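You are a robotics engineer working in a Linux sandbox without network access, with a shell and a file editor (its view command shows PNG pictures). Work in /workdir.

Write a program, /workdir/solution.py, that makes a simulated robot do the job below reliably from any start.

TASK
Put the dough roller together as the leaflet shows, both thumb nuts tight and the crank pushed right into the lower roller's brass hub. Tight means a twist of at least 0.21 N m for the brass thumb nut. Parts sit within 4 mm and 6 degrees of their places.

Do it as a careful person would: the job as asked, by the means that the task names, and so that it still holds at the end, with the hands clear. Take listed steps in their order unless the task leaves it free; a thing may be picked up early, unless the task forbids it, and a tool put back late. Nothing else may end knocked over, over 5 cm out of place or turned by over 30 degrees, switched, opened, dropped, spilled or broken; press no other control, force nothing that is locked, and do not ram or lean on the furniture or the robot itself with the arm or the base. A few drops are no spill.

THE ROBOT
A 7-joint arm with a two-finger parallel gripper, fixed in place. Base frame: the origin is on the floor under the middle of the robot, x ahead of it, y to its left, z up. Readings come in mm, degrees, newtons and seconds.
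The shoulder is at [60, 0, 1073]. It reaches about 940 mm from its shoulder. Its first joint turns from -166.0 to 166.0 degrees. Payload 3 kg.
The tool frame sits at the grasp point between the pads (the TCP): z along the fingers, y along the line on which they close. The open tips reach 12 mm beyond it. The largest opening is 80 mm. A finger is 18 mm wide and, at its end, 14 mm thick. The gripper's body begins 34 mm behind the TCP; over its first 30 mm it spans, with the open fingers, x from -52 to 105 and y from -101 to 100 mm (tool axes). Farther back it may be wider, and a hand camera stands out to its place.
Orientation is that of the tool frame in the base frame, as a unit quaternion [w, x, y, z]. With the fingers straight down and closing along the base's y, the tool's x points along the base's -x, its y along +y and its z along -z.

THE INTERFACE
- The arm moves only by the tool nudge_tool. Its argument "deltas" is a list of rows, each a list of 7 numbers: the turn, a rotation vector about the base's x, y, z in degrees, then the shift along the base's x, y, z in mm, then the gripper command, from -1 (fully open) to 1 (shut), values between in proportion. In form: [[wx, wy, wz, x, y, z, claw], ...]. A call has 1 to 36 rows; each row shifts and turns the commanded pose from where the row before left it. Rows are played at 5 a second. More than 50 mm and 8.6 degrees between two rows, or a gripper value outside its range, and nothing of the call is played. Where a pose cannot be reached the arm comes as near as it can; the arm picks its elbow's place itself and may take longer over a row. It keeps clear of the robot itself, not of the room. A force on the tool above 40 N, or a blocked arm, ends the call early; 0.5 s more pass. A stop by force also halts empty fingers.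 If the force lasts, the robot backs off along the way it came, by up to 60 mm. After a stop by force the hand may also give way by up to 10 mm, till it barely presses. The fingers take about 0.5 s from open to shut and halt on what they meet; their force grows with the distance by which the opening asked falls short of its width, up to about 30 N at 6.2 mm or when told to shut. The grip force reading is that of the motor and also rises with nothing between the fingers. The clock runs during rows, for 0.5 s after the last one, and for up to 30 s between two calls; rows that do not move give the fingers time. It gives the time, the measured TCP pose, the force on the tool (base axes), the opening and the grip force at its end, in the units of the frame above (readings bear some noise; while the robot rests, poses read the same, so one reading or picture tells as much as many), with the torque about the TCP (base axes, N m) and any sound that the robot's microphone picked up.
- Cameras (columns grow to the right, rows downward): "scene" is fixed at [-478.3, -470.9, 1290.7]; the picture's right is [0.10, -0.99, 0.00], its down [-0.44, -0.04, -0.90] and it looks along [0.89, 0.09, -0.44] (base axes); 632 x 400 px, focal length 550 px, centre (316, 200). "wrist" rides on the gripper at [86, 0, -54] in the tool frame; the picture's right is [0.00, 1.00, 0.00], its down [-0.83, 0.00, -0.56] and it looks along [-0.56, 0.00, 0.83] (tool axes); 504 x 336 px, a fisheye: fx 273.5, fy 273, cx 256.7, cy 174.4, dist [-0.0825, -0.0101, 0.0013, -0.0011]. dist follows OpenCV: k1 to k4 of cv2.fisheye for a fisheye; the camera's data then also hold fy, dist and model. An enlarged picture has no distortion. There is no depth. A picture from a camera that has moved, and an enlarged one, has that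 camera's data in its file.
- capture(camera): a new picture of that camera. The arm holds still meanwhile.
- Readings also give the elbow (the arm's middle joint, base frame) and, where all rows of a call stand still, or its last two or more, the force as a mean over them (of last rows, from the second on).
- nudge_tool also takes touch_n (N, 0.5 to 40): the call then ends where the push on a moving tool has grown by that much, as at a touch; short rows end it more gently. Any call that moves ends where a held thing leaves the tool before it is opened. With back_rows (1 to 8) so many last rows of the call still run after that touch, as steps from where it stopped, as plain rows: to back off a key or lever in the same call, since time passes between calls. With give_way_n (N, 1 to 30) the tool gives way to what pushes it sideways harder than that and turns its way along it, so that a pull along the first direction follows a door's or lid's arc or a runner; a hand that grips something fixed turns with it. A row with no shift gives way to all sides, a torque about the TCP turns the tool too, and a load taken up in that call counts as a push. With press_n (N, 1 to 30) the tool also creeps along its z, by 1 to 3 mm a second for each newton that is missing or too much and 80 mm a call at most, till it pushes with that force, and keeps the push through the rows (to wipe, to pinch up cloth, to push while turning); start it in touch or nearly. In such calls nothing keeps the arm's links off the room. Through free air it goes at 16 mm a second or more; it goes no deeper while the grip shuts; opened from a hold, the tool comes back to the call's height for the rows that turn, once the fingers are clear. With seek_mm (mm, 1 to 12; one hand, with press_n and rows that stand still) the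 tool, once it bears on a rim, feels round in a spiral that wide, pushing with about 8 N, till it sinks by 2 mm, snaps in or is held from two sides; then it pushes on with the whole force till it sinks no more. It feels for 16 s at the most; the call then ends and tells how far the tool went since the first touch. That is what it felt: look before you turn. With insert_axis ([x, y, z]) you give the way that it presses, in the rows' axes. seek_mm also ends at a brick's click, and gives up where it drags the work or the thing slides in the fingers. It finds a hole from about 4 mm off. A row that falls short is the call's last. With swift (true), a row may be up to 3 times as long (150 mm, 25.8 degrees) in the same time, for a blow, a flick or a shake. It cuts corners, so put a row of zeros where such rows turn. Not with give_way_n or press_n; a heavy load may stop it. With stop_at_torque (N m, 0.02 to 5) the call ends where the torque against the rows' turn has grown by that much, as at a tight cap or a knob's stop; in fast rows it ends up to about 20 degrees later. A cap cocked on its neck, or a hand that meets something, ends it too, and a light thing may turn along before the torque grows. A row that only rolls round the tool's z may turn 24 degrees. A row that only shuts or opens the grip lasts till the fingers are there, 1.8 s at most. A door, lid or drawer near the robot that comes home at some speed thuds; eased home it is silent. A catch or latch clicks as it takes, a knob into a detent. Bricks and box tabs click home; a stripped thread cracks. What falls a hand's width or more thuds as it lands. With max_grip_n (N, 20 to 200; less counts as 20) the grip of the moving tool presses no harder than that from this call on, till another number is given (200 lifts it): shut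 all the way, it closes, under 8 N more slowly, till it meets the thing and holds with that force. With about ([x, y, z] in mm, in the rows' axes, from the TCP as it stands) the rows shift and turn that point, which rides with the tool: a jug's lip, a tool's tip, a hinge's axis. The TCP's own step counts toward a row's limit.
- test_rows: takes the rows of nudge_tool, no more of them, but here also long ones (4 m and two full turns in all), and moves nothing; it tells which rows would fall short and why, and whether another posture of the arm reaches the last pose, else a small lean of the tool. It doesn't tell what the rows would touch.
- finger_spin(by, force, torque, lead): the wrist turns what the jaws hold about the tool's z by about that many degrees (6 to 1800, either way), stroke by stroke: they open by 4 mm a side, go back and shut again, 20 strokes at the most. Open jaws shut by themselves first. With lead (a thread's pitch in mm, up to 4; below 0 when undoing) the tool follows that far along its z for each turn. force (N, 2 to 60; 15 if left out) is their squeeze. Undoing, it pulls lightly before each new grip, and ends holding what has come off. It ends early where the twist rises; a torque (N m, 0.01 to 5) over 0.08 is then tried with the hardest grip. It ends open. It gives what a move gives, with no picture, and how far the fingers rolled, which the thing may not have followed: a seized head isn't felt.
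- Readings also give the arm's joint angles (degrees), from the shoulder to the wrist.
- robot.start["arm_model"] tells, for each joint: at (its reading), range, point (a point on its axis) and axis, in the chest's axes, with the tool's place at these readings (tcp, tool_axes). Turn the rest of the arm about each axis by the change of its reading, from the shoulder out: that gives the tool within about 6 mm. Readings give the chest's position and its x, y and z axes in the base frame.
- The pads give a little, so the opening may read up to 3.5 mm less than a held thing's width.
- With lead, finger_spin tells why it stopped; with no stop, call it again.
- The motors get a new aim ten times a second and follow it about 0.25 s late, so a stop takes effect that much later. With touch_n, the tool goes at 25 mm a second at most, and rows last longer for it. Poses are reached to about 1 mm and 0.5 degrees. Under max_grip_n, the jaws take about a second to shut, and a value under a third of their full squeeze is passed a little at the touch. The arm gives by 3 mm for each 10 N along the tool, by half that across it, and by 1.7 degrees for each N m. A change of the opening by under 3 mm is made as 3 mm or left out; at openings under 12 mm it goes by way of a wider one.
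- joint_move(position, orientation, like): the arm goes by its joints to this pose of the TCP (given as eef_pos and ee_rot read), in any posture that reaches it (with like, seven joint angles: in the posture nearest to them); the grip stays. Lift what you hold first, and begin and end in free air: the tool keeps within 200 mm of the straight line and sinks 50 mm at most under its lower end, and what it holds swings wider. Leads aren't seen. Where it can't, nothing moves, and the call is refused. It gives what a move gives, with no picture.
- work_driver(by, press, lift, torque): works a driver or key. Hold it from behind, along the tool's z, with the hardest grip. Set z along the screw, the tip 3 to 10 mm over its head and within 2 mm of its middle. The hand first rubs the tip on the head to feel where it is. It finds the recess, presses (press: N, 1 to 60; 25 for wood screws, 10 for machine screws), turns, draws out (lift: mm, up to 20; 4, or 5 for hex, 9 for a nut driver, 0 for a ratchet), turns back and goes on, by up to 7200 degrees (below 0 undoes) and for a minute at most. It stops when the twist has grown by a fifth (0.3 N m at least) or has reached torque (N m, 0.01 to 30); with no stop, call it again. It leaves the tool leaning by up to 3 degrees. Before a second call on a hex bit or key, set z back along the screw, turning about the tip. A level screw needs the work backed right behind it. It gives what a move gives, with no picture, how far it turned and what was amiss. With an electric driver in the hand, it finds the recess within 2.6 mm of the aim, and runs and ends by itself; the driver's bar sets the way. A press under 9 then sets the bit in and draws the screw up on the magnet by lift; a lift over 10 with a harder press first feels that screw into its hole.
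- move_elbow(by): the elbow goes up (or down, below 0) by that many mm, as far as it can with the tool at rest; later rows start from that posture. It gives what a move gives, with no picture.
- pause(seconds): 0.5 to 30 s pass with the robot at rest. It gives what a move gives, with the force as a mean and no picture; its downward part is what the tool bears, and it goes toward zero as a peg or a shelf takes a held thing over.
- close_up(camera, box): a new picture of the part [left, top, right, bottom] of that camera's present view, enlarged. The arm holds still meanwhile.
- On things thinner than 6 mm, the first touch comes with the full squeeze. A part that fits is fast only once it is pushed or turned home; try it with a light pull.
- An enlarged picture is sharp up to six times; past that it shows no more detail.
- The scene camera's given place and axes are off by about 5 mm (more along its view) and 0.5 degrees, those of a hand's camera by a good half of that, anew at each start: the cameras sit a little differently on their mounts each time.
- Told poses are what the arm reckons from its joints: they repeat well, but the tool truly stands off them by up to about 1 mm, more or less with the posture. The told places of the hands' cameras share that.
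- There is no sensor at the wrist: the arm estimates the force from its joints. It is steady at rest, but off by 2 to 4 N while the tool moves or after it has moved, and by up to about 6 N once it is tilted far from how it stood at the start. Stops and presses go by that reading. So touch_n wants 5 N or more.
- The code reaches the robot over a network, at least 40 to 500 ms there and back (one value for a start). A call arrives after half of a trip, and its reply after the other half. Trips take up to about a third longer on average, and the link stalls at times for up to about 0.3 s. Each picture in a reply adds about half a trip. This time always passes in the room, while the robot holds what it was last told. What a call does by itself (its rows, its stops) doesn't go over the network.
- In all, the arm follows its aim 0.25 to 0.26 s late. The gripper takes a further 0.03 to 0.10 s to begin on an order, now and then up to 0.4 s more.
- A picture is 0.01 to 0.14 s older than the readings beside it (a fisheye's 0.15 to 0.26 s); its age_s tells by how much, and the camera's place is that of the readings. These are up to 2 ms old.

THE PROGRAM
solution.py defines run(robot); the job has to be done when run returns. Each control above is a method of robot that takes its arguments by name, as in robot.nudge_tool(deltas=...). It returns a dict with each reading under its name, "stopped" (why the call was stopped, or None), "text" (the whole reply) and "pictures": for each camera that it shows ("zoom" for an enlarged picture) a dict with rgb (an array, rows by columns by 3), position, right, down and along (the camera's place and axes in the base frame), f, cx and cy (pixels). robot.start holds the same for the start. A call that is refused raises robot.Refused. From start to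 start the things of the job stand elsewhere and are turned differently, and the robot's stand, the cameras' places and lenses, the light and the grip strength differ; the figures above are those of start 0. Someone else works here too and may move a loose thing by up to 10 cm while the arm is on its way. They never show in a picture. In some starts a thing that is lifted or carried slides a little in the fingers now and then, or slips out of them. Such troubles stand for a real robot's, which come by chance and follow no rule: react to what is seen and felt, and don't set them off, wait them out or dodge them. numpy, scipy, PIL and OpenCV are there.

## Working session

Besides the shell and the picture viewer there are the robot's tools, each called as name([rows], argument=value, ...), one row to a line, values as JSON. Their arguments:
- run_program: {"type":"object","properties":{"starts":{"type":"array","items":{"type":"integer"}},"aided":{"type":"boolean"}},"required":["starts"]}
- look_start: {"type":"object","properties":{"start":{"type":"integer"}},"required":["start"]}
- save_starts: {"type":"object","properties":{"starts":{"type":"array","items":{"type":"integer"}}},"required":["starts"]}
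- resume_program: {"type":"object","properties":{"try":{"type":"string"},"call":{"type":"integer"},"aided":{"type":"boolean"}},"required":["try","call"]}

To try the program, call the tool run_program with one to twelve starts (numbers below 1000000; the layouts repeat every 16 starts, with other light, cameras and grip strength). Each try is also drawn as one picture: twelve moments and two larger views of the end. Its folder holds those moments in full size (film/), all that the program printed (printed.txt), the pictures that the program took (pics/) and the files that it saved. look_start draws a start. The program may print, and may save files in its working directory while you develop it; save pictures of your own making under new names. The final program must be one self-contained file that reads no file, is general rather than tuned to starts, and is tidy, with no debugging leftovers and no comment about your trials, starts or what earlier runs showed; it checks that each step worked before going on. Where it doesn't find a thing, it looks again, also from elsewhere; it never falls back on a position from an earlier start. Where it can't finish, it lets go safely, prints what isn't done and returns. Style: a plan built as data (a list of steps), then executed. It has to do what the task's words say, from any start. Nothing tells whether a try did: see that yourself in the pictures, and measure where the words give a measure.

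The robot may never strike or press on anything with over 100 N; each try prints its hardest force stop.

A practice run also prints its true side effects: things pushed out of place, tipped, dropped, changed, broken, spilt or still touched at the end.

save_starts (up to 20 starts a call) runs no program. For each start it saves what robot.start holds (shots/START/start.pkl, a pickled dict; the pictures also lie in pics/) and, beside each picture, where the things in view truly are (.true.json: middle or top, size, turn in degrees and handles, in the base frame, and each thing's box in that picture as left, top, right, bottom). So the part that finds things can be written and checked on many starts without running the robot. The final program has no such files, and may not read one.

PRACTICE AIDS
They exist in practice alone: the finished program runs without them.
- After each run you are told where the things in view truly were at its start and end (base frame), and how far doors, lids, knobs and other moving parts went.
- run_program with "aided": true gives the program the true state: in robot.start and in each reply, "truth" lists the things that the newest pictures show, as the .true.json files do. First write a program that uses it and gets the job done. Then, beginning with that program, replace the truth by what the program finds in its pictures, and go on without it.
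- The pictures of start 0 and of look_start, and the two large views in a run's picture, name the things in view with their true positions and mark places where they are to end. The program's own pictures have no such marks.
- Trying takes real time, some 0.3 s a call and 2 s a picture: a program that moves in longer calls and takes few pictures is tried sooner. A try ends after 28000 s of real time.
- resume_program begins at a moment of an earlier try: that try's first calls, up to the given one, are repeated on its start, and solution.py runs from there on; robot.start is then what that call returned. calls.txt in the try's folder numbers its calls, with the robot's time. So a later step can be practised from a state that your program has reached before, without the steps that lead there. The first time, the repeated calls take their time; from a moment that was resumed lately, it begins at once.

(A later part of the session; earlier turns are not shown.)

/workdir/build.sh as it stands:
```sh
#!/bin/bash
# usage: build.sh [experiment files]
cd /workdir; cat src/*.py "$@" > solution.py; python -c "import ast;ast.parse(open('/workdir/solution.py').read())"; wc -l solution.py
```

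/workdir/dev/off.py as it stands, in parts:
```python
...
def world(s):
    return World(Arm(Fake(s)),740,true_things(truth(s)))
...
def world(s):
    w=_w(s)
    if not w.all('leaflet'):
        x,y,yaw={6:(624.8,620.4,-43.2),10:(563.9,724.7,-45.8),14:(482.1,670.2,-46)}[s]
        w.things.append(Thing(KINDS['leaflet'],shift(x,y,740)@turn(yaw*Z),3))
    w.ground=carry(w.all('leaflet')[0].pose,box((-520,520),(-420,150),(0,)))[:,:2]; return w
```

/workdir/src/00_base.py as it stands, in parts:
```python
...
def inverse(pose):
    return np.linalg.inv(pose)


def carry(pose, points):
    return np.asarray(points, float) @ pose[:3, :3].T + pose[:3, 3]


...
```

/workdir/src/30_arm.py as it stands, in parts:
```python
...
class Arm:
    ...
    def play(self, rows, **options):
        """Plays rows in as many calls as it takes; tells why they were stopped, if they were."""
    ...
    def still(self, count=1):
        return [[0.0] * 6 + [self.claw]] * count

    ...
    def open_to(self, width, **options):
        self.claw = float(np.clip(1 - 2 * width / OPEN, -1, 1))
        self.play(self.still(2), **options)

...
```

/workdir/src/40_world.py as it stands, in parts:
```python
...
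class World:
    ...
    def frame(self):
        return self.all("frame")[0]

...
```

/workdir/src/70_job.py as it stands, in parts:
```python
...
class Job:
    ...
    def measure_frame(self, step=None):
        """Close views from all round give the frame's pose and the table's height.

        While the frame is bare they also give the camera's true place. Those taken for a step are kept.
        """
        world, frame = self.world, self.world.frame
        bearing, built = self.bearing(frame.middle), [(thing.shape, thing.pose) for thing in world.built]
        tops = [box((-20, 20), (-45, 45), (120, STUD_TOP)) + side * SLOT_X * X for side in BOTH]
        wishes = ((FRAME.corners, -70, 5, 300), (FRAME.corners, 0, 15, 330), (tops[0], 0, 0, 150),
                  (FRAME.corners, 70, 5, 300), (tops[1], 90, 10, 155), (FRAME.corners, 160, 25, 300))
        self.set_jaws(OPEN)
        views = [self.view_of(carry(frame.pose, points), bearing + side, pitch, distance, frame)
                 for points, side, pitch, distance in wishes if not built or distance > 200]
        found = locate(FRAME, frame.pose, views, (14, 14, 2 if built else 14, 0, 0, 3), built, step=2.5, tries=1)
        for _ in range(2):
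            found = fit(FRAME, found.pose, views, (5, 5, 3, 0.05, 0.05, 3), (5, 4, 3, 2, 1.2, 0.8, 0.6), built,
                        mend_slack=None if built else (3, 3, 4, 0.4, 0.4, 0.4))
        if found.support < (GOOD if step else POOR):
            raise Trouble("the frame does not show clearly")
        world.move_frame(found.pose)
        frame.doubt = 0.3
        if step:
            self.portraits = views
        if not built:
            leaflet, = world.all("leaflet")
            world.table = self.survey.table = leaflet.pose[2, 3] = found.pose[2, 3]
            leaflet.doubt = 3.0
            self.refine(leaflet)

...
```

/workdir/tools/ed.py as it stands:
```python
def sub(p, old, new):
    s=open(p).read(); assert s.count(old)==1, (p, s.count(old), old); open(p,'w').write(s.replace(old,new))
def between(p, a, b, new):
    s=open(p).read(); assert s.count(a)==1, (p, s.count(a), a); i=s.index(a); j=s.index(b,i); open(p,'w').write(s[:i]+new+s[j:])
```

```bash
cd /workdir && cp -r src src_bak7 && ./build.sh && awk 'length>120{print FILENAME": "FNR": "length}' solution.py; python - <<'EOF'
import ast,re,collections
s=open('/workdir/solution.py').read(); t=ast.parse(s)
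words=collections.Counter(re.findall(r'[A-Za-z_][A-Za-z_0-9]*',s))
for n in ast.walk(t):
    if isinstance(n,(ast.FunctionDef,ast.ClassDef)) and words[n.name]<2: print('unused def',n.name)
    if isinstance(n,ast.Name) and isinstance(n.ctx,ast.Store) and words[n.id]<2: print('unused name',n.id,n.lineno)
    if isinstance(n,ast.Attribute) and isinstance(n.ctx,ast.Store) and words[n.attr]<2: print('unused attr',n.attr)
    if isinstance(n,ast.alias) and words[n.asname or n.name]<2: print('unused import',n.name)
    if isinstance(n,ast.FunctionDef):
        loads={x.id for x in ast.walk(n) if isinstance(x,ast.Name) and isinstance(x.ctx,ast.Load)}
        for x in ast.walk(n):
            if isinstance(x,ast.Name) and isinstance(x.ctx,ast.Store) and x.id not in loads and x.id!='_': print('unused local',n.name,x.id)
        for a in n.args.args:
            if a.arg not in loads and a.arg not in('self','step'): print('unused arg',n.name,a.arg)
EOF
cat src/10_shapes.py src/30_arm.py | head -360
```

```text
1999 solution.py
unused local choose_side world

# ---------------------------------------------------------------- shapes


def box(xs, ys, zs):
    return np.array([(x, y, z) for x in xs for y in ys for z in zs], float)


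def ring(axis, middle, radius, height, sides=48):
    angles = np.arange(sides) * 2 * np.pi / sides
    flat = np.array(middle) + radius * np.c_[np.cos(angles), np.sin(angles)]
    return np.insert(flat, axis, height, axis=1)


def rod(axis, middle, radius, ends, sides=48):
    return np.vstack([ring(axis, middle, radius, end, sides) for end in ends])


def outline(half_x, half_y, radius, z):
    """A level rectangle with rounded corners."""
    angles = np.radians([90 * corner + part for corner in range(4) for part in np.linspace(0, 90, 5)])
    signs = np.repeat([(1, 1), (-1, 1), (-1, -1), (1, -1)], 5, axis=0)
    flat = signs * (half_x - radius, half_y - radius) + radius * np.c_[np.cos(angles), np.sin(angles)]
    return np.insert(flat, 2, z, axis=1)


def slab(half_x, half_y, radius, zs):
    return np.vstack([outline(half_x, half_y, radius, z) for z in zs])


FAR = 30.0                               # more room than this counts as free air


class Shape:
    """A union of convex solids, with points along the edges that a picture can show.

    loops are further edges, each as (corners, normal of the face that they lie in).
    shows picks the points of the solids' edges that are clear enough to be used.
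    """

    def __init__(self, solids, spacing=1.0, loops=(), shows=None):
        self.solids = solids
        self.corners = np.vstack(solids)
        hulls = [ConvexHull(solid) for solid in solids]
        planes = [np.unique(hull.equations.round(5), axis=0) for hull in hulls]
        self.normals, self.levels = np.vstack(planes)[:, :3].T, np.vstack(planes)[:, 3]
        self.firsts = np.cumsum([0] + [len(some) for some in planes[:-1]])   # where each solid's planes begin
        self.faces = np.vstack([hull.points[hull.simplices] for hull in hulls])
        edges = []
        for hull in hulls:
            normals = hull.equations[:, :3]
            for face, (corners, neighbours) in enumerate(zip(hull.simplices, hull.neighbors)):
                for k, other in enumerate(neighbours):
                    if other > face and normals[face] @ normals[other] < 0.9999:
                        edges.append((*hull.points[np.delete(corners, k)], normals[face], normals[other]))
        rows = self._along(edges, spacing)
        points, first, second = rows[:, 0], rows[:, 2], rows[:, 3]
        self.wire = points[np.unique((points / 3).round(), axis=0, return_index=True)[1]]
        self.middle = (self.corners.min(0) + self.corners.max(0)) / 2
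        self.radius = np.linalg.norm(self.corners - self.middle, axis=1).max()
        free = (self.distance(points + 0.3 * first - 0.05 * second) > 0.01) \
            & (self.distance(points + 0.3 * second - 0.05 * first) > 0.01)
        rows = rows[free & shows(points)] if shows else rows[free]
        sharp = (rows[:, 2] * rows[:, 3]).sum(1) < 0.75
        for corners, normal in loops:
            more = self._along([(a, b, normal, normal) for a, b in zip(corners, np.roll(corners, 1, 0))], spacing)
            rows, sharp = np.concatenate([rows, more]), np.r_[sharp, np.ones(len(more), bool)]
        self.points, self.tangents, self.first, self.second = rows.transpose(1, 0, 2)
        self.sharp = sharp

    @staticmethod
    def _along(edges, spacing):
        rows = []
        for a, b, first, second in edges:
            count = max(1, round(np.linalg.norm(b - a) / spacing))
            rows += [(a + (b - a) * (k + 0.5) / count, unit(b - a), first, second) for k in range(count)]
        return np.array(rows)

    def distance(self, points):
        """A lower bound of the points' distance from the shape; below zero inside it."""
        return np.maximum.reduceat(points @ self.normals + self.levels, self.firsts, axis=1).min(1)

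    def gap_to(self, other, pose):
        """The room between this shape and another, which stands at the pose in this one's axes."""
        room = FAR
        for one, points in ((self, carry(pose, other.wire)), (other, carry(inverse(pose), self.wire))):
            near = ((points > one.corners.min(0) - FAR) & (points < one.corners.max(0) + FAR)).all(1)
            if near.any():
                room = min(room, one.distance(points[near]).min())
        return room

    def hides(self, points, eye, margin=-0.05):
        """Which points the shape, grown by the margin, hides from the eye."""
        height = points @ self.normals + self.levels - margin
        slope = eye @ self.normals + self.levels - margin - height + 1e-9
        crossing = -height / slope
        enter = np.maximum.reduceat(np.where(slope < 0, crossing, 0.0), self.firsts, axis=1)
        leave = np.minimum.reduceat(np.where(slope > 0, crossing, 1.0), self.firsts, axis=1)
        return (np.maximum(enter, 0.0) < np.minimum(leave, 1.0)).any(1)

    def facing(self, eye):
        """The indices of the edge points that face the eye, given in the shape's own axes."""
        rays = eye - self.points
        one, other = (np.einsum("ij,ij->i", rays, normals) > 0 for normals in (self.first, self.second))
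        return np.flatnonzero((one != other) | (one & other & self.sharp))


BOTH = (1, -1)
SLOT_X = 85.0                            # the uprights' middles, from the frame's middle
STUDS = ((85.0, 26.0), (-85.0, -26.0))
POST_TOP, STUD_TOP = 156.5, 182.0


def frame_shape():
    solids = [slab(112, 75, 10, (0, 22))]
    for s, stud in zip(BOTH, STUDS):
        xs = (77.15 * s, 92.85 * s)
        solids += [box(xs, (-35.8, 35.8), (22, 50)), box(xs, (-55.6, 55.6), (22, 27)),
                   box((-59.7, 59.7), (56.6 * s, 64.4 * s), (22, 27.8)),
                   rod(2, stud, 4, (POST_TOP, STUD_TOP - 0.6), 16)]
        for t in BOTH:
            solids.append(np.vstack([box(xs, (12.55 * t, 35.8 * t), (50, POST_TOP - 2.7)),
                                     box(xs, (14.4 * t, 35.8 * t), (POST_TOP - 0.1,))]))
    return Shape(solids, 2.0, shows=lambda p: (abs(p[:, 1]) > 56) | (abs(p[:, 0]) > 95) | (p[:, 2] > 32))


def guide(height):
    """The H section that blocks and pads share."""
    return [box((8.6 * s, 12.5 * s), (-15.9, 15.9), (0, height)) for s in BOTH] \
        + [box((-8.6, 8.6), (-11.8, 11.8), (0, height))]


def block_shape():
    ears = [np.vstack([box((-12.5, 12.5), (6.45 * s, 11.95 * s), (32, 45)),
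                       box((-12.5, 12.5), (7.9 * s, 11.95 * s), (46.4,))]) for s in BOTH]
    return Shape(guide(32.1) + ears, 0.7)


def roller_shape(hub, shows=None):
    barrel = np.vstack([rod(0, (0, 0), BARREL, (-69.5, 69.5)), rod(0, (0, 0), BARREL - 1, (-70.5, 70.5))])
    solids = [barrel, rod(0, (0, 0), 6, (-100, 100), 24)] + [rod(0, (0, 0), 11.5, (99.5, HUB_END))] * hub
    return Shape(solids, 1.5, shows=shows)


def socket_shape():
    """The hub alone, with the origin in the mouth of its square socket."""
    mouth = np.array([(0.05, 5.1 * a, 5.1 * b) for a, b in ((1, 1), (-1, 1), (-1, -1), (1, -1))])
    return Shape([rod(0, (0, 0), 11.5, (99.5 - HUB_END, 0))], 0.5, [(mouth, X)])


def pan_shape():
    walls = []
    for s in BOTH:
        walls += [np.vstack([rod(1, (73.4 * s, 19.4), 0.6, (-50, 50), 12), box((72.8 * s, 74 * s), (-50, 50), (0,))]),
                  np.vstack([rod(0, (54.4 * s, 19.4), 0.6, (-69, 69), 12), box((-69, 69), (53.8 * s, 55 * s), (0,))])]
    return Shape([slab(74, 55, 6, (0, 1))] + walls, 2.0,
                 shows=lambda p: (p[:, 2] < 0.1) | (p[:, 2] > 18.8) & ((abs(p[:, 0]) < 68.9) | (abs(p[:, 1]) < 49.9)))


def plate_shape():
    return Shape([slab(97.7, 35.9, 8, (0, 5.9)), box((-38.5, 38.5), (-6.95, 6.95), (5.9, 23.4))], 1.5,
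                 [(ring(2, stud, 4.6, 6.0, 24), Z) for stud in STUDS])


def nut_shape(shows):
    return Shape([rod(2, (0, 0), 14.3, (4, 16.8)), rod(2, (0, 0), 9, (0, 4))], 1.0,
                 [(ring(2, (0, 0), 4.3, 16.9, 32), Z), (ring(2, (0, 0), 4.3, -0.1, 32), -Z)], shows)


def crank_shape():
    """The origin is the shank's tip, x runs along the shank and y towards the handle."""
    solids = [box((0, 30), (-4.7, 4.7), (-4.7, 4.7)), box((30, 34.2), (-7.4, 61.4), (-6.8, 6.8)),
              rod(0, (CRANK_THROW, 0), 8, (34.2, 82.5), 32)]
    return Shape(solids, 0.8)


def cradle_shape():
    solids = [box((-77, 77), (55 * s, 63 * s), (0, 12)) for s in BOTH]
    for s in BOTH:
        xs = (77 * s, 92.5 * s)
        solids.append(box(xs, (-63.5, 63.5), (0, 21.5)))
        solids += [box(xs, (y - 4, y + 4), (21.5, 31)) for y in (-48, -26, 26, 48)]
    return Shape(solids, 3.0)


def leaflet_shape():
    """The origin is the middle of the board's foot; it leans back towards +y."""
    return Shape([np.vstack([box((-210, 210), (0, 193), (0,)), box((-210, 210), (140, 146), (265,))])], 4.0,
                 shows=lambda p: (p[:, 1] < p[:, 2] + 1) & (p[:, 2] < 200))


@lru_cache(maxsize=None)
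def fingers_shape(gap):
    solids = []
    for s in BOTH:
        inner = gap / 2
        solids += [box((-9.5, 9.5), (inner * s, (inner + 15) * s), (-10, TIP)),
                   np.vstack([box((-10, 10), ((inner + 7) * s, (inner + 16) * s), (-8,)),
                              box((-11, 11), ((inner + 11) * s, (inner + 27) * s), (-22, -36))])]
    return Shape(solids, 3.0)


def hand_shape():
    body = np.vstack([box((-20, 20), (-102, 102), (-34, -105)), rod(2, (0, 0), 32, (-90, -107), 12)])
    stalk = np.vstack([box((30,), (-6, 6), (-89, -101)), box((88,), (-6, 6), (-66, -78))])
    return Shape([body, stalk, carry(MOUNT, box((-13, 13), (-13, 13), (-26, 0))),
                  box((-53, -30), (-15, 15), (-44, -85)), box((-25, 25), (-102, 102), (-105, -148)),
                  rod(2, (0, 0), 47, (-105, -290), 12)], 3.0)


MOUNT = np.array([[0, -0.8257, -0.5641, 86], [1, 0, 0, 0], [0, -0.5641, 0.8257, -54], [0, 0, 0, 1]])
TIP = 12.0                               # how far the finger tips reach beyond the TCP
BARREL, HUB_END, CRANK_THROW = 22.5, 125.2, 54.0
FRAME, BLOCK, PAD = frame_shape(), block_shape(), Shape(guide(15.7), 0.7)
DRIVE, PLAIN, CRADLE = roller_shape(True), roller_shape(False), cradle_shape()
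DRIVE_ENDS, PLAIN_ENDS = (roller_shape(hub, lambda p: abs(p[:, 0]) > 66) for hub in (True, False))
NUT, NUT_SIDE, NUT_UNDER = (nut_shape(shows) for shows in (lambda p: p[:, 2] > 16, None, lambda p: p[:, 2] < 4.1))
PAN, PLATE = pan_shape(), plate_shape()
CRANK, SOCKET, LEAFLET, HAND = crank_shape(), socket_shape(), leaflet_shape(), hand_shape()


# ---------------------------------------------------------------- the arm and its camera

OPEN = 80.0
ARM_RADIUS, REACH = 52.0, 980.0


def lean(tool):
    """The angle between the fingers and straight down."""
    return np.degrees(np.arctan2(np.hypot(*tool[:2, 2]), -tool[2, 2]))


def attitude(tool):
    """Splits a tool's orientation into its yaw and its tilt (a level rotation vector)."""
    tilt = lean(tool) * unit(np.cross(-Z, tool[:3, 2]))
    return heading(-(turn(-tilt) @ tool)[:3, 0]), tilt


class Arm:
    def __init__(self, robot):
        self.robot = robot
        self.claw = -1.0
        self.mend = np.eye(4)
        self.lens = View(robot.start["pictures"]["wrist"], self.mend)
        self.note(robot.start)
        model = robot.start["arm_model"]
        self.home, self.home_pose, self.limits = np.array(model["at"]), self.pose, np.array(model["range"])
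        self.pivots = np.array(model["point"]) + robot.start["chest position"]
        self.axes = unit(np.array(model["axis"]))
        self.shoulder = self.pivots[0]

    def note(self, reply, meant=None):
        """Takes in a reply. aim follows the commanded pose, drawn a little towards the measured one."""
        self.reply = reply
        w, x, y, z = reply["ee_rot"]
        self.pose = shift(*reply["eef_pos"])
        self.pose[:3, :3] = Rotation.from_quat([x, y, z, w]).as_matrix()
        self.gap = reply["finger_gap"]
        self.swivel = abs(reply["joint angles"][2])      # how far the elbow has drifted aside
        self.aim = self.pose
        if meant is not None and not reply["stopped"]:
            angle, offset = step_between(meant, self.pose)
            if np.linalg.norm(offset) < 1.5 and np.linalg.norm(angle) < 0.7:
                self.aim = stepped(meant, 0.25 * angle, 0.25 * offset)
        return reply

    def rows(self, start, goals, mm=45.0, degrees=8.0):
        rows = []
        for goal in goals:
            angle, offset = step_between(start, goal)
            count = int(max(1, np.ceil(np.linalg.norm(offset) / mm), np.ceil(np.linalg.norm(angle) / degrees)))
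            rows += [[*map(float, np.r_[angle, offset] / count), self.claw]] * count
            start = goal
        return rows

    def play(self, rows, **options):
        """Plays rows in as many calls as it takes; tells why they were stopped, if they were."""
        for first in range(0, len(rows), 36):
            part, meant = rows[first:first + 36], self.aim
            for row in part:
                meant = stepped(meant, row[:3], row[3:6])
            if stopped := self.note(self.robot.nudge_tool(deltas=part, **options), meant)["stopped"]:
                return stopped
        return None

    def still(self, count=1):
        return [[0.0] * 6 + [self.claw]] * count

    def go(self, *goals, mm=45.0, degrees=8.0, **options):
        return self.play(self.rows(self.aim, goals, mm, degrees), **options)

    def settle(self, goal, mm=0.3, axes=(X, Y), tries=4):
        """In free air: goes to the goal, then shifts on till the measured place is right along these axes."""
        self.go(goal)
        if apart(self.pose, goal)[1] > 0.6:
            self.go(goal)
        for _ in range(tries):
            miss = np.array(axes) @ (goal[:3, 3] - self.pose[:3, 3])
            if not mm < np.linalg.norm(miss) < 3:
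                break
            self.go(shift(*(0.8 * miss @ np.array(axes))) @ self.aim)

    def open_to(self, width, **options):
        self.claw = float(np.clip(1 - 2 * width / OPEN, -1, 1))
        self.play(self.still(2), **options)

    def polar(self, pose):
        """Radius, bearing and height of the TCP, the yaw that the wrist can take there, and the tilt."""
        offset = pose[:3, 3] - self.shoulder
        bearing = heading(offset)
        yaw, tilt = attitude(pose)
        return np.array([np.hypot(*offset[:2]), bearing, pose[2, 3], wrapped(yaw - bearing, 45), *tilt[:2]])

    def arc(self, start, goal):
        """Poses that lead round the shoulder from start to goal, turning the wrist the way that it can."""
        a, b = self.polar(start), self.polar(goal)
        length = np.linalg.norm((b - a)[:3] * (1, np.radians(max(a[0], b[0])), 1))
        angle = abs(b[1] + b[3] - a[1] - a[3]) + np.linalg.norm(b[4:] - a[4:])
        poses = []
        for radius, bearing, z, yaw, *tilt in np.linspace(a, b, int(max(length / 44, angle / 7.9)) + 2)[1:]:
            x, y, _ = self.shoulder + carry(turn(bearing * Z), radius * X)
            poses.append(shift(x, y, z) @ turn([*tilt, 0]) @ downward(bearing + yaw))
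        return poses

    def links(self, angles):
        """The joints' points and axes, and the tool's pose, at these joint angles."""
        moved, pivots, axes = np.eye(4), [], []
        for pivot, axis, change in zip(self.pivots, self.axes, angles - self.home):
            pivots.append(carry(moved, pivot))
            axes.append(moved[:3, :3] @ axis)
            joint = turn(change * axis)
            joint[:3, 3] = pivot - joint[:3, :3] @ pivot
            moved = moved @ joint
        return np.array(pivots), np.array(axes), moved @ self.home_pose

    def solve(self, goal):
        """The joint angles, with the elbow up, that come nearest to a pose."""
        _, bearing, _, yaw, _, _ = self.polar(goal)
        angles, ease = np.array([bearing, 20, 0, 125, 0, 40, -yaw]), np.array([1, 1, 0.3, 1, 0.6, 1, 1])
        for _ in range(12):
            pivots, axes, pose = self.links(angles)
            angle, offset = step_between(pose, goal)
            miss = np.r_[offset / 8, angle]
            if np.linalg.norm(miss) < 0.1:
                break
            slopes = np.hstack([np.radians(np.cross(axes, pose[:3, 3] - pivots)) / 8, axes]).T * ease
            change = ease * (slopes.T @ np.linalg.solve(slopes @ slopes.T + 1e-3 * np.eye(6), miss))
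            angles = angles + change * min(1, 25 / abs(change).max())
        return angles

    def posture(self, goal):
        """The degrees that the joints have to spare at a pose (below zero if it is out of reach),
        and the middles of balls that hold the wrist and the forearm."""
        angles = self.solve(goal)
        pivots, axes, pose = self.links(angles)
        spare = min((angles - self.limits[:, 0]).min(), (self.limits[:, 1] - angles).min(), angles[3] - 40,
                    100 - abs(angles[4]), max(angles[5], 8))
        middles = [pivots[5] + along * (pivots[3] - pivots[5]) + aside * axes[5]
                   for along in (0, 0.15, 0.3, 0.5) for aside in (-80, -40, 0, 40, 80)]
        return spare if np.less(apart(pose, goal), (2.4, 0.3)).all() else -1.0, np.array(middles)
```

```bash
cd /workdir && grep -n "open_to(.*=" src/*.py | head -3; cat > /tmp/e2.py <<'EOF'
from ed import *
J, A = 'src/70_job.py', 'src/30_arm.py'
sub(J, '''        world, frame = self.world, self.world.frame
        if carry(inverse(frame.pose), self.arm.shoulder)[1] > 0:''', '''        frame = self.world.frame
        if carry(inverse(frame.pose), self.arm.shoulder)[1] > 0:''')
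sub(A, '''    def open_to(self, width, **options):''', '''    def open_to(self, width):''')
sub(A, '''self.play(self.still(2), **options)''', '''self.play(self.still(2))''')
EOF
PYTHONPATH=tools python /tmp/e2.py; ./build.sh; sed -n 1,175p src/20_vision.py
```

```text
1999 solution.py

# ---------------------------------------------------------------- pictures and model fitting


class View:
    """A picture with its camera. mend is the correction of the camera's told place."""

    def __init__(self, picture, mend):
        self.rgb = np.asarray(picture["rgb"])
        self.size = np.array(self.rgb.shape[1::-1])
        self.told = shift(*picture["position"])
        left, _, right = np.linalg.svd(np.array([picture[axis] for axis in ("right", "down", "along")]).T)
        self.told[:3, :3] = left @ right
        self.mend = mend
        self.focal = np.array([picture["f"], picture.get("fy") or picture["f"]])
        self.middle = np.array([picture["cx"], picture["cy"]])
        self.dist = picture.get("dist")
        self.image = cv2.GaussianBlur(np.sqrt(self.rgb.astype(np.float32) / 255), (0, 0), 1.0)
        self.covers = []                 # (shape, pose) of the hand and what else rides with the camera
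        self.tool = self.told @ inverse(MOUNT)
        self.edge_maps = {}

    @property
    def camera(self):
        return self.told @ self.mend

    @property
    def eye(self):
        return self.camera[:3, 3]

    def project(self, points, camera=None):
        local = carry(inverse(self.camera if camera is None else camera), points)
        if self.dist is None:
            return self.middle + self.focal * local[..., :2] / np.maximum(local[..., 2:], 1.0)
        reach = np.linalg.norm(local[..., :2], axis=-1, keepdims=True) + 1e-9
        angle = np.minimum(np.arctan2(reach, local[..., 2:]), 1.4)
        bent = angle * np.polyval([*self.dist[::-1], 1], angle ** 2)
        return self.middle + self.focal * bent * local[..., :2] / reach

    def inside(self, pixels, border=6):
        return ((pixels > border) & (pixels < self.size - border)).all(-1)

    def scale(self, points):
        """Pixels per mm at these points."""
        return self.focal[0] / np.linalg.norm(points - self.eye, axis=-1)

    def silhouette(self, shape, pose, border):
        """The pixels that a shape covers, with a border of that many round it."""
        mask, share = np.zeros(self.size[::-1], np.uint8), np.arange(6)[:, None] / 6
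        rims = shape.faces[:, :, None] * (1 - share) + np.roll(shape.faces, -1, 1)[:, :, None] * share
        for rim in self.project(carry(pose, rims.reshape(-1, 18, 3))).round().astype(np.int32):
            cv2.fillPoly(mask, [rim], 1)
        return cv2.dilate(mask, cv2.getStructuringElement(cv2.MORPH_ELLIPSE, (2 * border + 1,) * 2)) > 0

    def changes(self, earlier, marks):
        """The pixels that differ from an earlier picture from the same place; marks are points that both show."""
        warp = cv2.findHomography(earlier.project(marks), self.project(marks))[0]
        before = cv2.warpPerspective(earlier.image, warp, self.size.tolist(), borderValue=(np.nan,) * 3)
        patch = np.ones((5, 5))
        excess = np.maximum(self.image - cv2.dilate(before, patch), cv2.erode(before, patch) - self.image)
        changed = (excess.max(2) > 0.035) & np.isfinite(before[..., 0])
        return cv2.morphologyEx(changed.astype(np.uint8), cv2.MORPH_OPEN, patch) > 0

    def edges(self, shape, pose, others=(), most=500):
        """The shape's edge points that this picture shows, and the edges' directions, in its own axes."""
        chosen = shape.facing(carry(inverse(pose), self.eye))
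        chosen = thinned(chosen[self.inside(self.project(carry(pose, shape.points[chosen])))], 2 * most)
        for margin, group in ((-0.05, [(shape, pose)]), (1.0, self.covers), (-0.3, others)):
            for other, place in group:
                back = inverse(place)
                points = carry(back @ pose, shape.points[chosen])
                chosen = chosen[~other.hides(points, carry(back, self.eye), margin)]
        chosen = thinned(chosen, most)
        return shape.points[chosen], shape.tangents[chosen]

    def across(self, points, tangents):
        """Where edge points lie in the picture, and the unit vectors across the edges there."""
        pixels = self.project(points)
        along = unit(self.project(points + 0.05 * tangents) - pixels)
        return pixels, along[..., ::-1] * (-1, 1)

    def nearest_edges(self, pixels, normals, reach):
        """How far along each normal the likeliest edge lies, in pixels, and how clear it is (0 to 1)."""
        offsets = np.arange(-np.ceil(reach) - 1, np.ceil(reach) + 1.1, 0.5)
        profile = 0.0
        for side in (-2, 0, 2):
            at = (pixels + side * normals[:, ::-1] * (1, -1))[:, None] + offsets[:, None] * normals[:, None]
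            profile = profile + cv2.remap(self.image, at.astype(np.float32), None, cv2.INTER_LINEAR,
                                          borderMode=cv2.BORDER_REPLICATE) / 3
        change = np.linalg.norm(profile[:, 2:] - profile[:, :-2], axis=2)
        before, at, after, offsets = change[:, :-2], change[:, 1:-1], change[:, 2:], offsets[2:-2]
        merit = np.where((at > before) & (at >= after), np.sqrt(at) * np.exp(-(offsets / reach) ** 2), 0)
        best = np.arange(len(pixels)), merit.argmax(1)
        bend = np.minimum(before[best] - 2 * at[best] + after[best], -1e-9)
        found = offsets[best[1]] + np.clip(0.25 * (before[best] - after[best]) / bend, -0.5, 0.5)
        return found, np.where(merit[best] > 0, np.clip((at[best] - 0.004) / 0.015, 0, 1), 0)

    def edginess(self, pixels, normals, reach):
        """How clear an edge with each normal lies within reach of each pixel (0 to 255), for many sets of pixels."""
        if reach not in self.edge_maps:
            right, down = (cv2.Sobel(self.image, -1, dx, 1 - dx, scale=1 / 8) for dx in (1, 0))
            change = [np.linalg.norm(right * np.cos(a) + down * np.sin(a), axis=2) for a in np.arange(8) * np.pi / 8]
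            disc = cv2.getStructuringElement(cv2.MORPH_ELLIPSE, (2 * reach - 1,) * 2)
            clear = [np.tanh(np.maximum(change[k] - 1.5 * change[k - 4] - 0.002, 0) / 0.015) for k in range(8)]
            self.edge_maps[reach] = np.array([cv2.GaussianBlur(cv2.dilate((255 * one).astype(np.uint8), disc), (0, 0),
                                                               0.5 * reach) for one in clear])
        way = np.rint(np.arctan2(normals[:, 1], normals[:, 0]) * 8 / np.pi).astype(int) % 8
        columns, rows = (np.clip(pixels[:, k] + 0.5, 0, self.size[k] - 1).astype(np.int32) for k in (0, 1))
        return self.edge_maps[reach].take((way * self.size[1] + rows) * self.size[0] + columns)


@dataclass
class Fit:
    pose: np.ndarray
    support: float                       # the share of the model's edge points that lie on an edge of the picture
    count: int                           # how many edge points were in view


def fit(shape, pose, views, slack, reaches=(3, 2, 1.2, 0.7, 0.5), others=(), pivot=None, mend_slack=None):
    """Moves the pose till the shape's edges lie on those of the pictures.

    slack is the expected error of the pose along and about the pivot's axes (by default its own).
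    With mend_slack the cameras' common correction is fitted too.
    """
    pivot = pose if pivot is None else pivot
    slack = np.r_[slack, np.zeros(6) if mend_slack is None else mend_slack]
    free = np.flatnonzero(slack)
    state, rest, mend = np.zeros(12), inverse(pivot) @ pose, views[0].mend.copy()

    def placed(values):
        return pivot @ nudged(values[:6]) @ rest

    def misses(values):
        here, mended = placed(values), mend @ nudged(values[6:])
        return np.concatenate([((view.project(carry(here, points), view.told @ mended) - seen) * normals).sum(1)
                               for view, points, seen, normals in matches])

    support, count = 0.0, 0
    for reach in reaches:
        matches, weights, grains = [], [], []
        here = placed(state)
        for view in views:
            points, tangents = view.edges(shape, here, others)
            if len(points) > 5:
                pixels, normals = view.across(carry(here, points), tangents @ here[:3, :3].T)
                scale = view.scale(carry(here, points))
                found, clear = view.nearest_edges(pixels, normals, max(2.0, reach * np.median(scale)))
                matches.append((view, points, pixels + found[:, None] * normals, normals / scale[:, None]))
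                weights.append(clear)
                grains.append(1 / scale)
        if not matches:
            return Fit(pose, 0.0, 0)
        weights, grains, miss = np.concatenate(weights), np.concatenate(grains), misses(state)
        slopes = np.array([(misses(state + 0.01 * np.eye(12)[k]) - miss) / 0.01 for k in free]).T
        change, left = np.zeros(len(free)), miss
        width = np.maximum(0.35 * reach, 0.6 * grains)
        for _ in range(8):
            pull = weights / (1 + (left / width) ** 2) / width ** 2 / 12
            change = -np.linalg.solve(slopes.T @ (slopes * pull[:, None]) + np.diag(slack[free] ** -2.0),
                                      slopes.T @ (pull * miss) + state[free] / slack[free] ** 2)
            left = miss + slopes @ change
        state[free] += change
        if mend_slack is not None:
            views[0].mend[:] = mend @ nudged(state[6:])
        support, count = np.mean(weights * (abs(left) < np.maximum(0.4, grains))), len(left)
    return Fit(placed(state), support, count)


def lattice(spans, step):
    """All points of a grid round zero that reaches as far as the spans."""
    axes = [step * np.arange(-(span // step), span // step + 1) for span in spans]
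    return np.array(np.meshgrid(*axes)).reshape(len(axes), -1).T


def locate(shape, pose, views, spans, others=(), pivot=None, step=1.0, tries=3):
```

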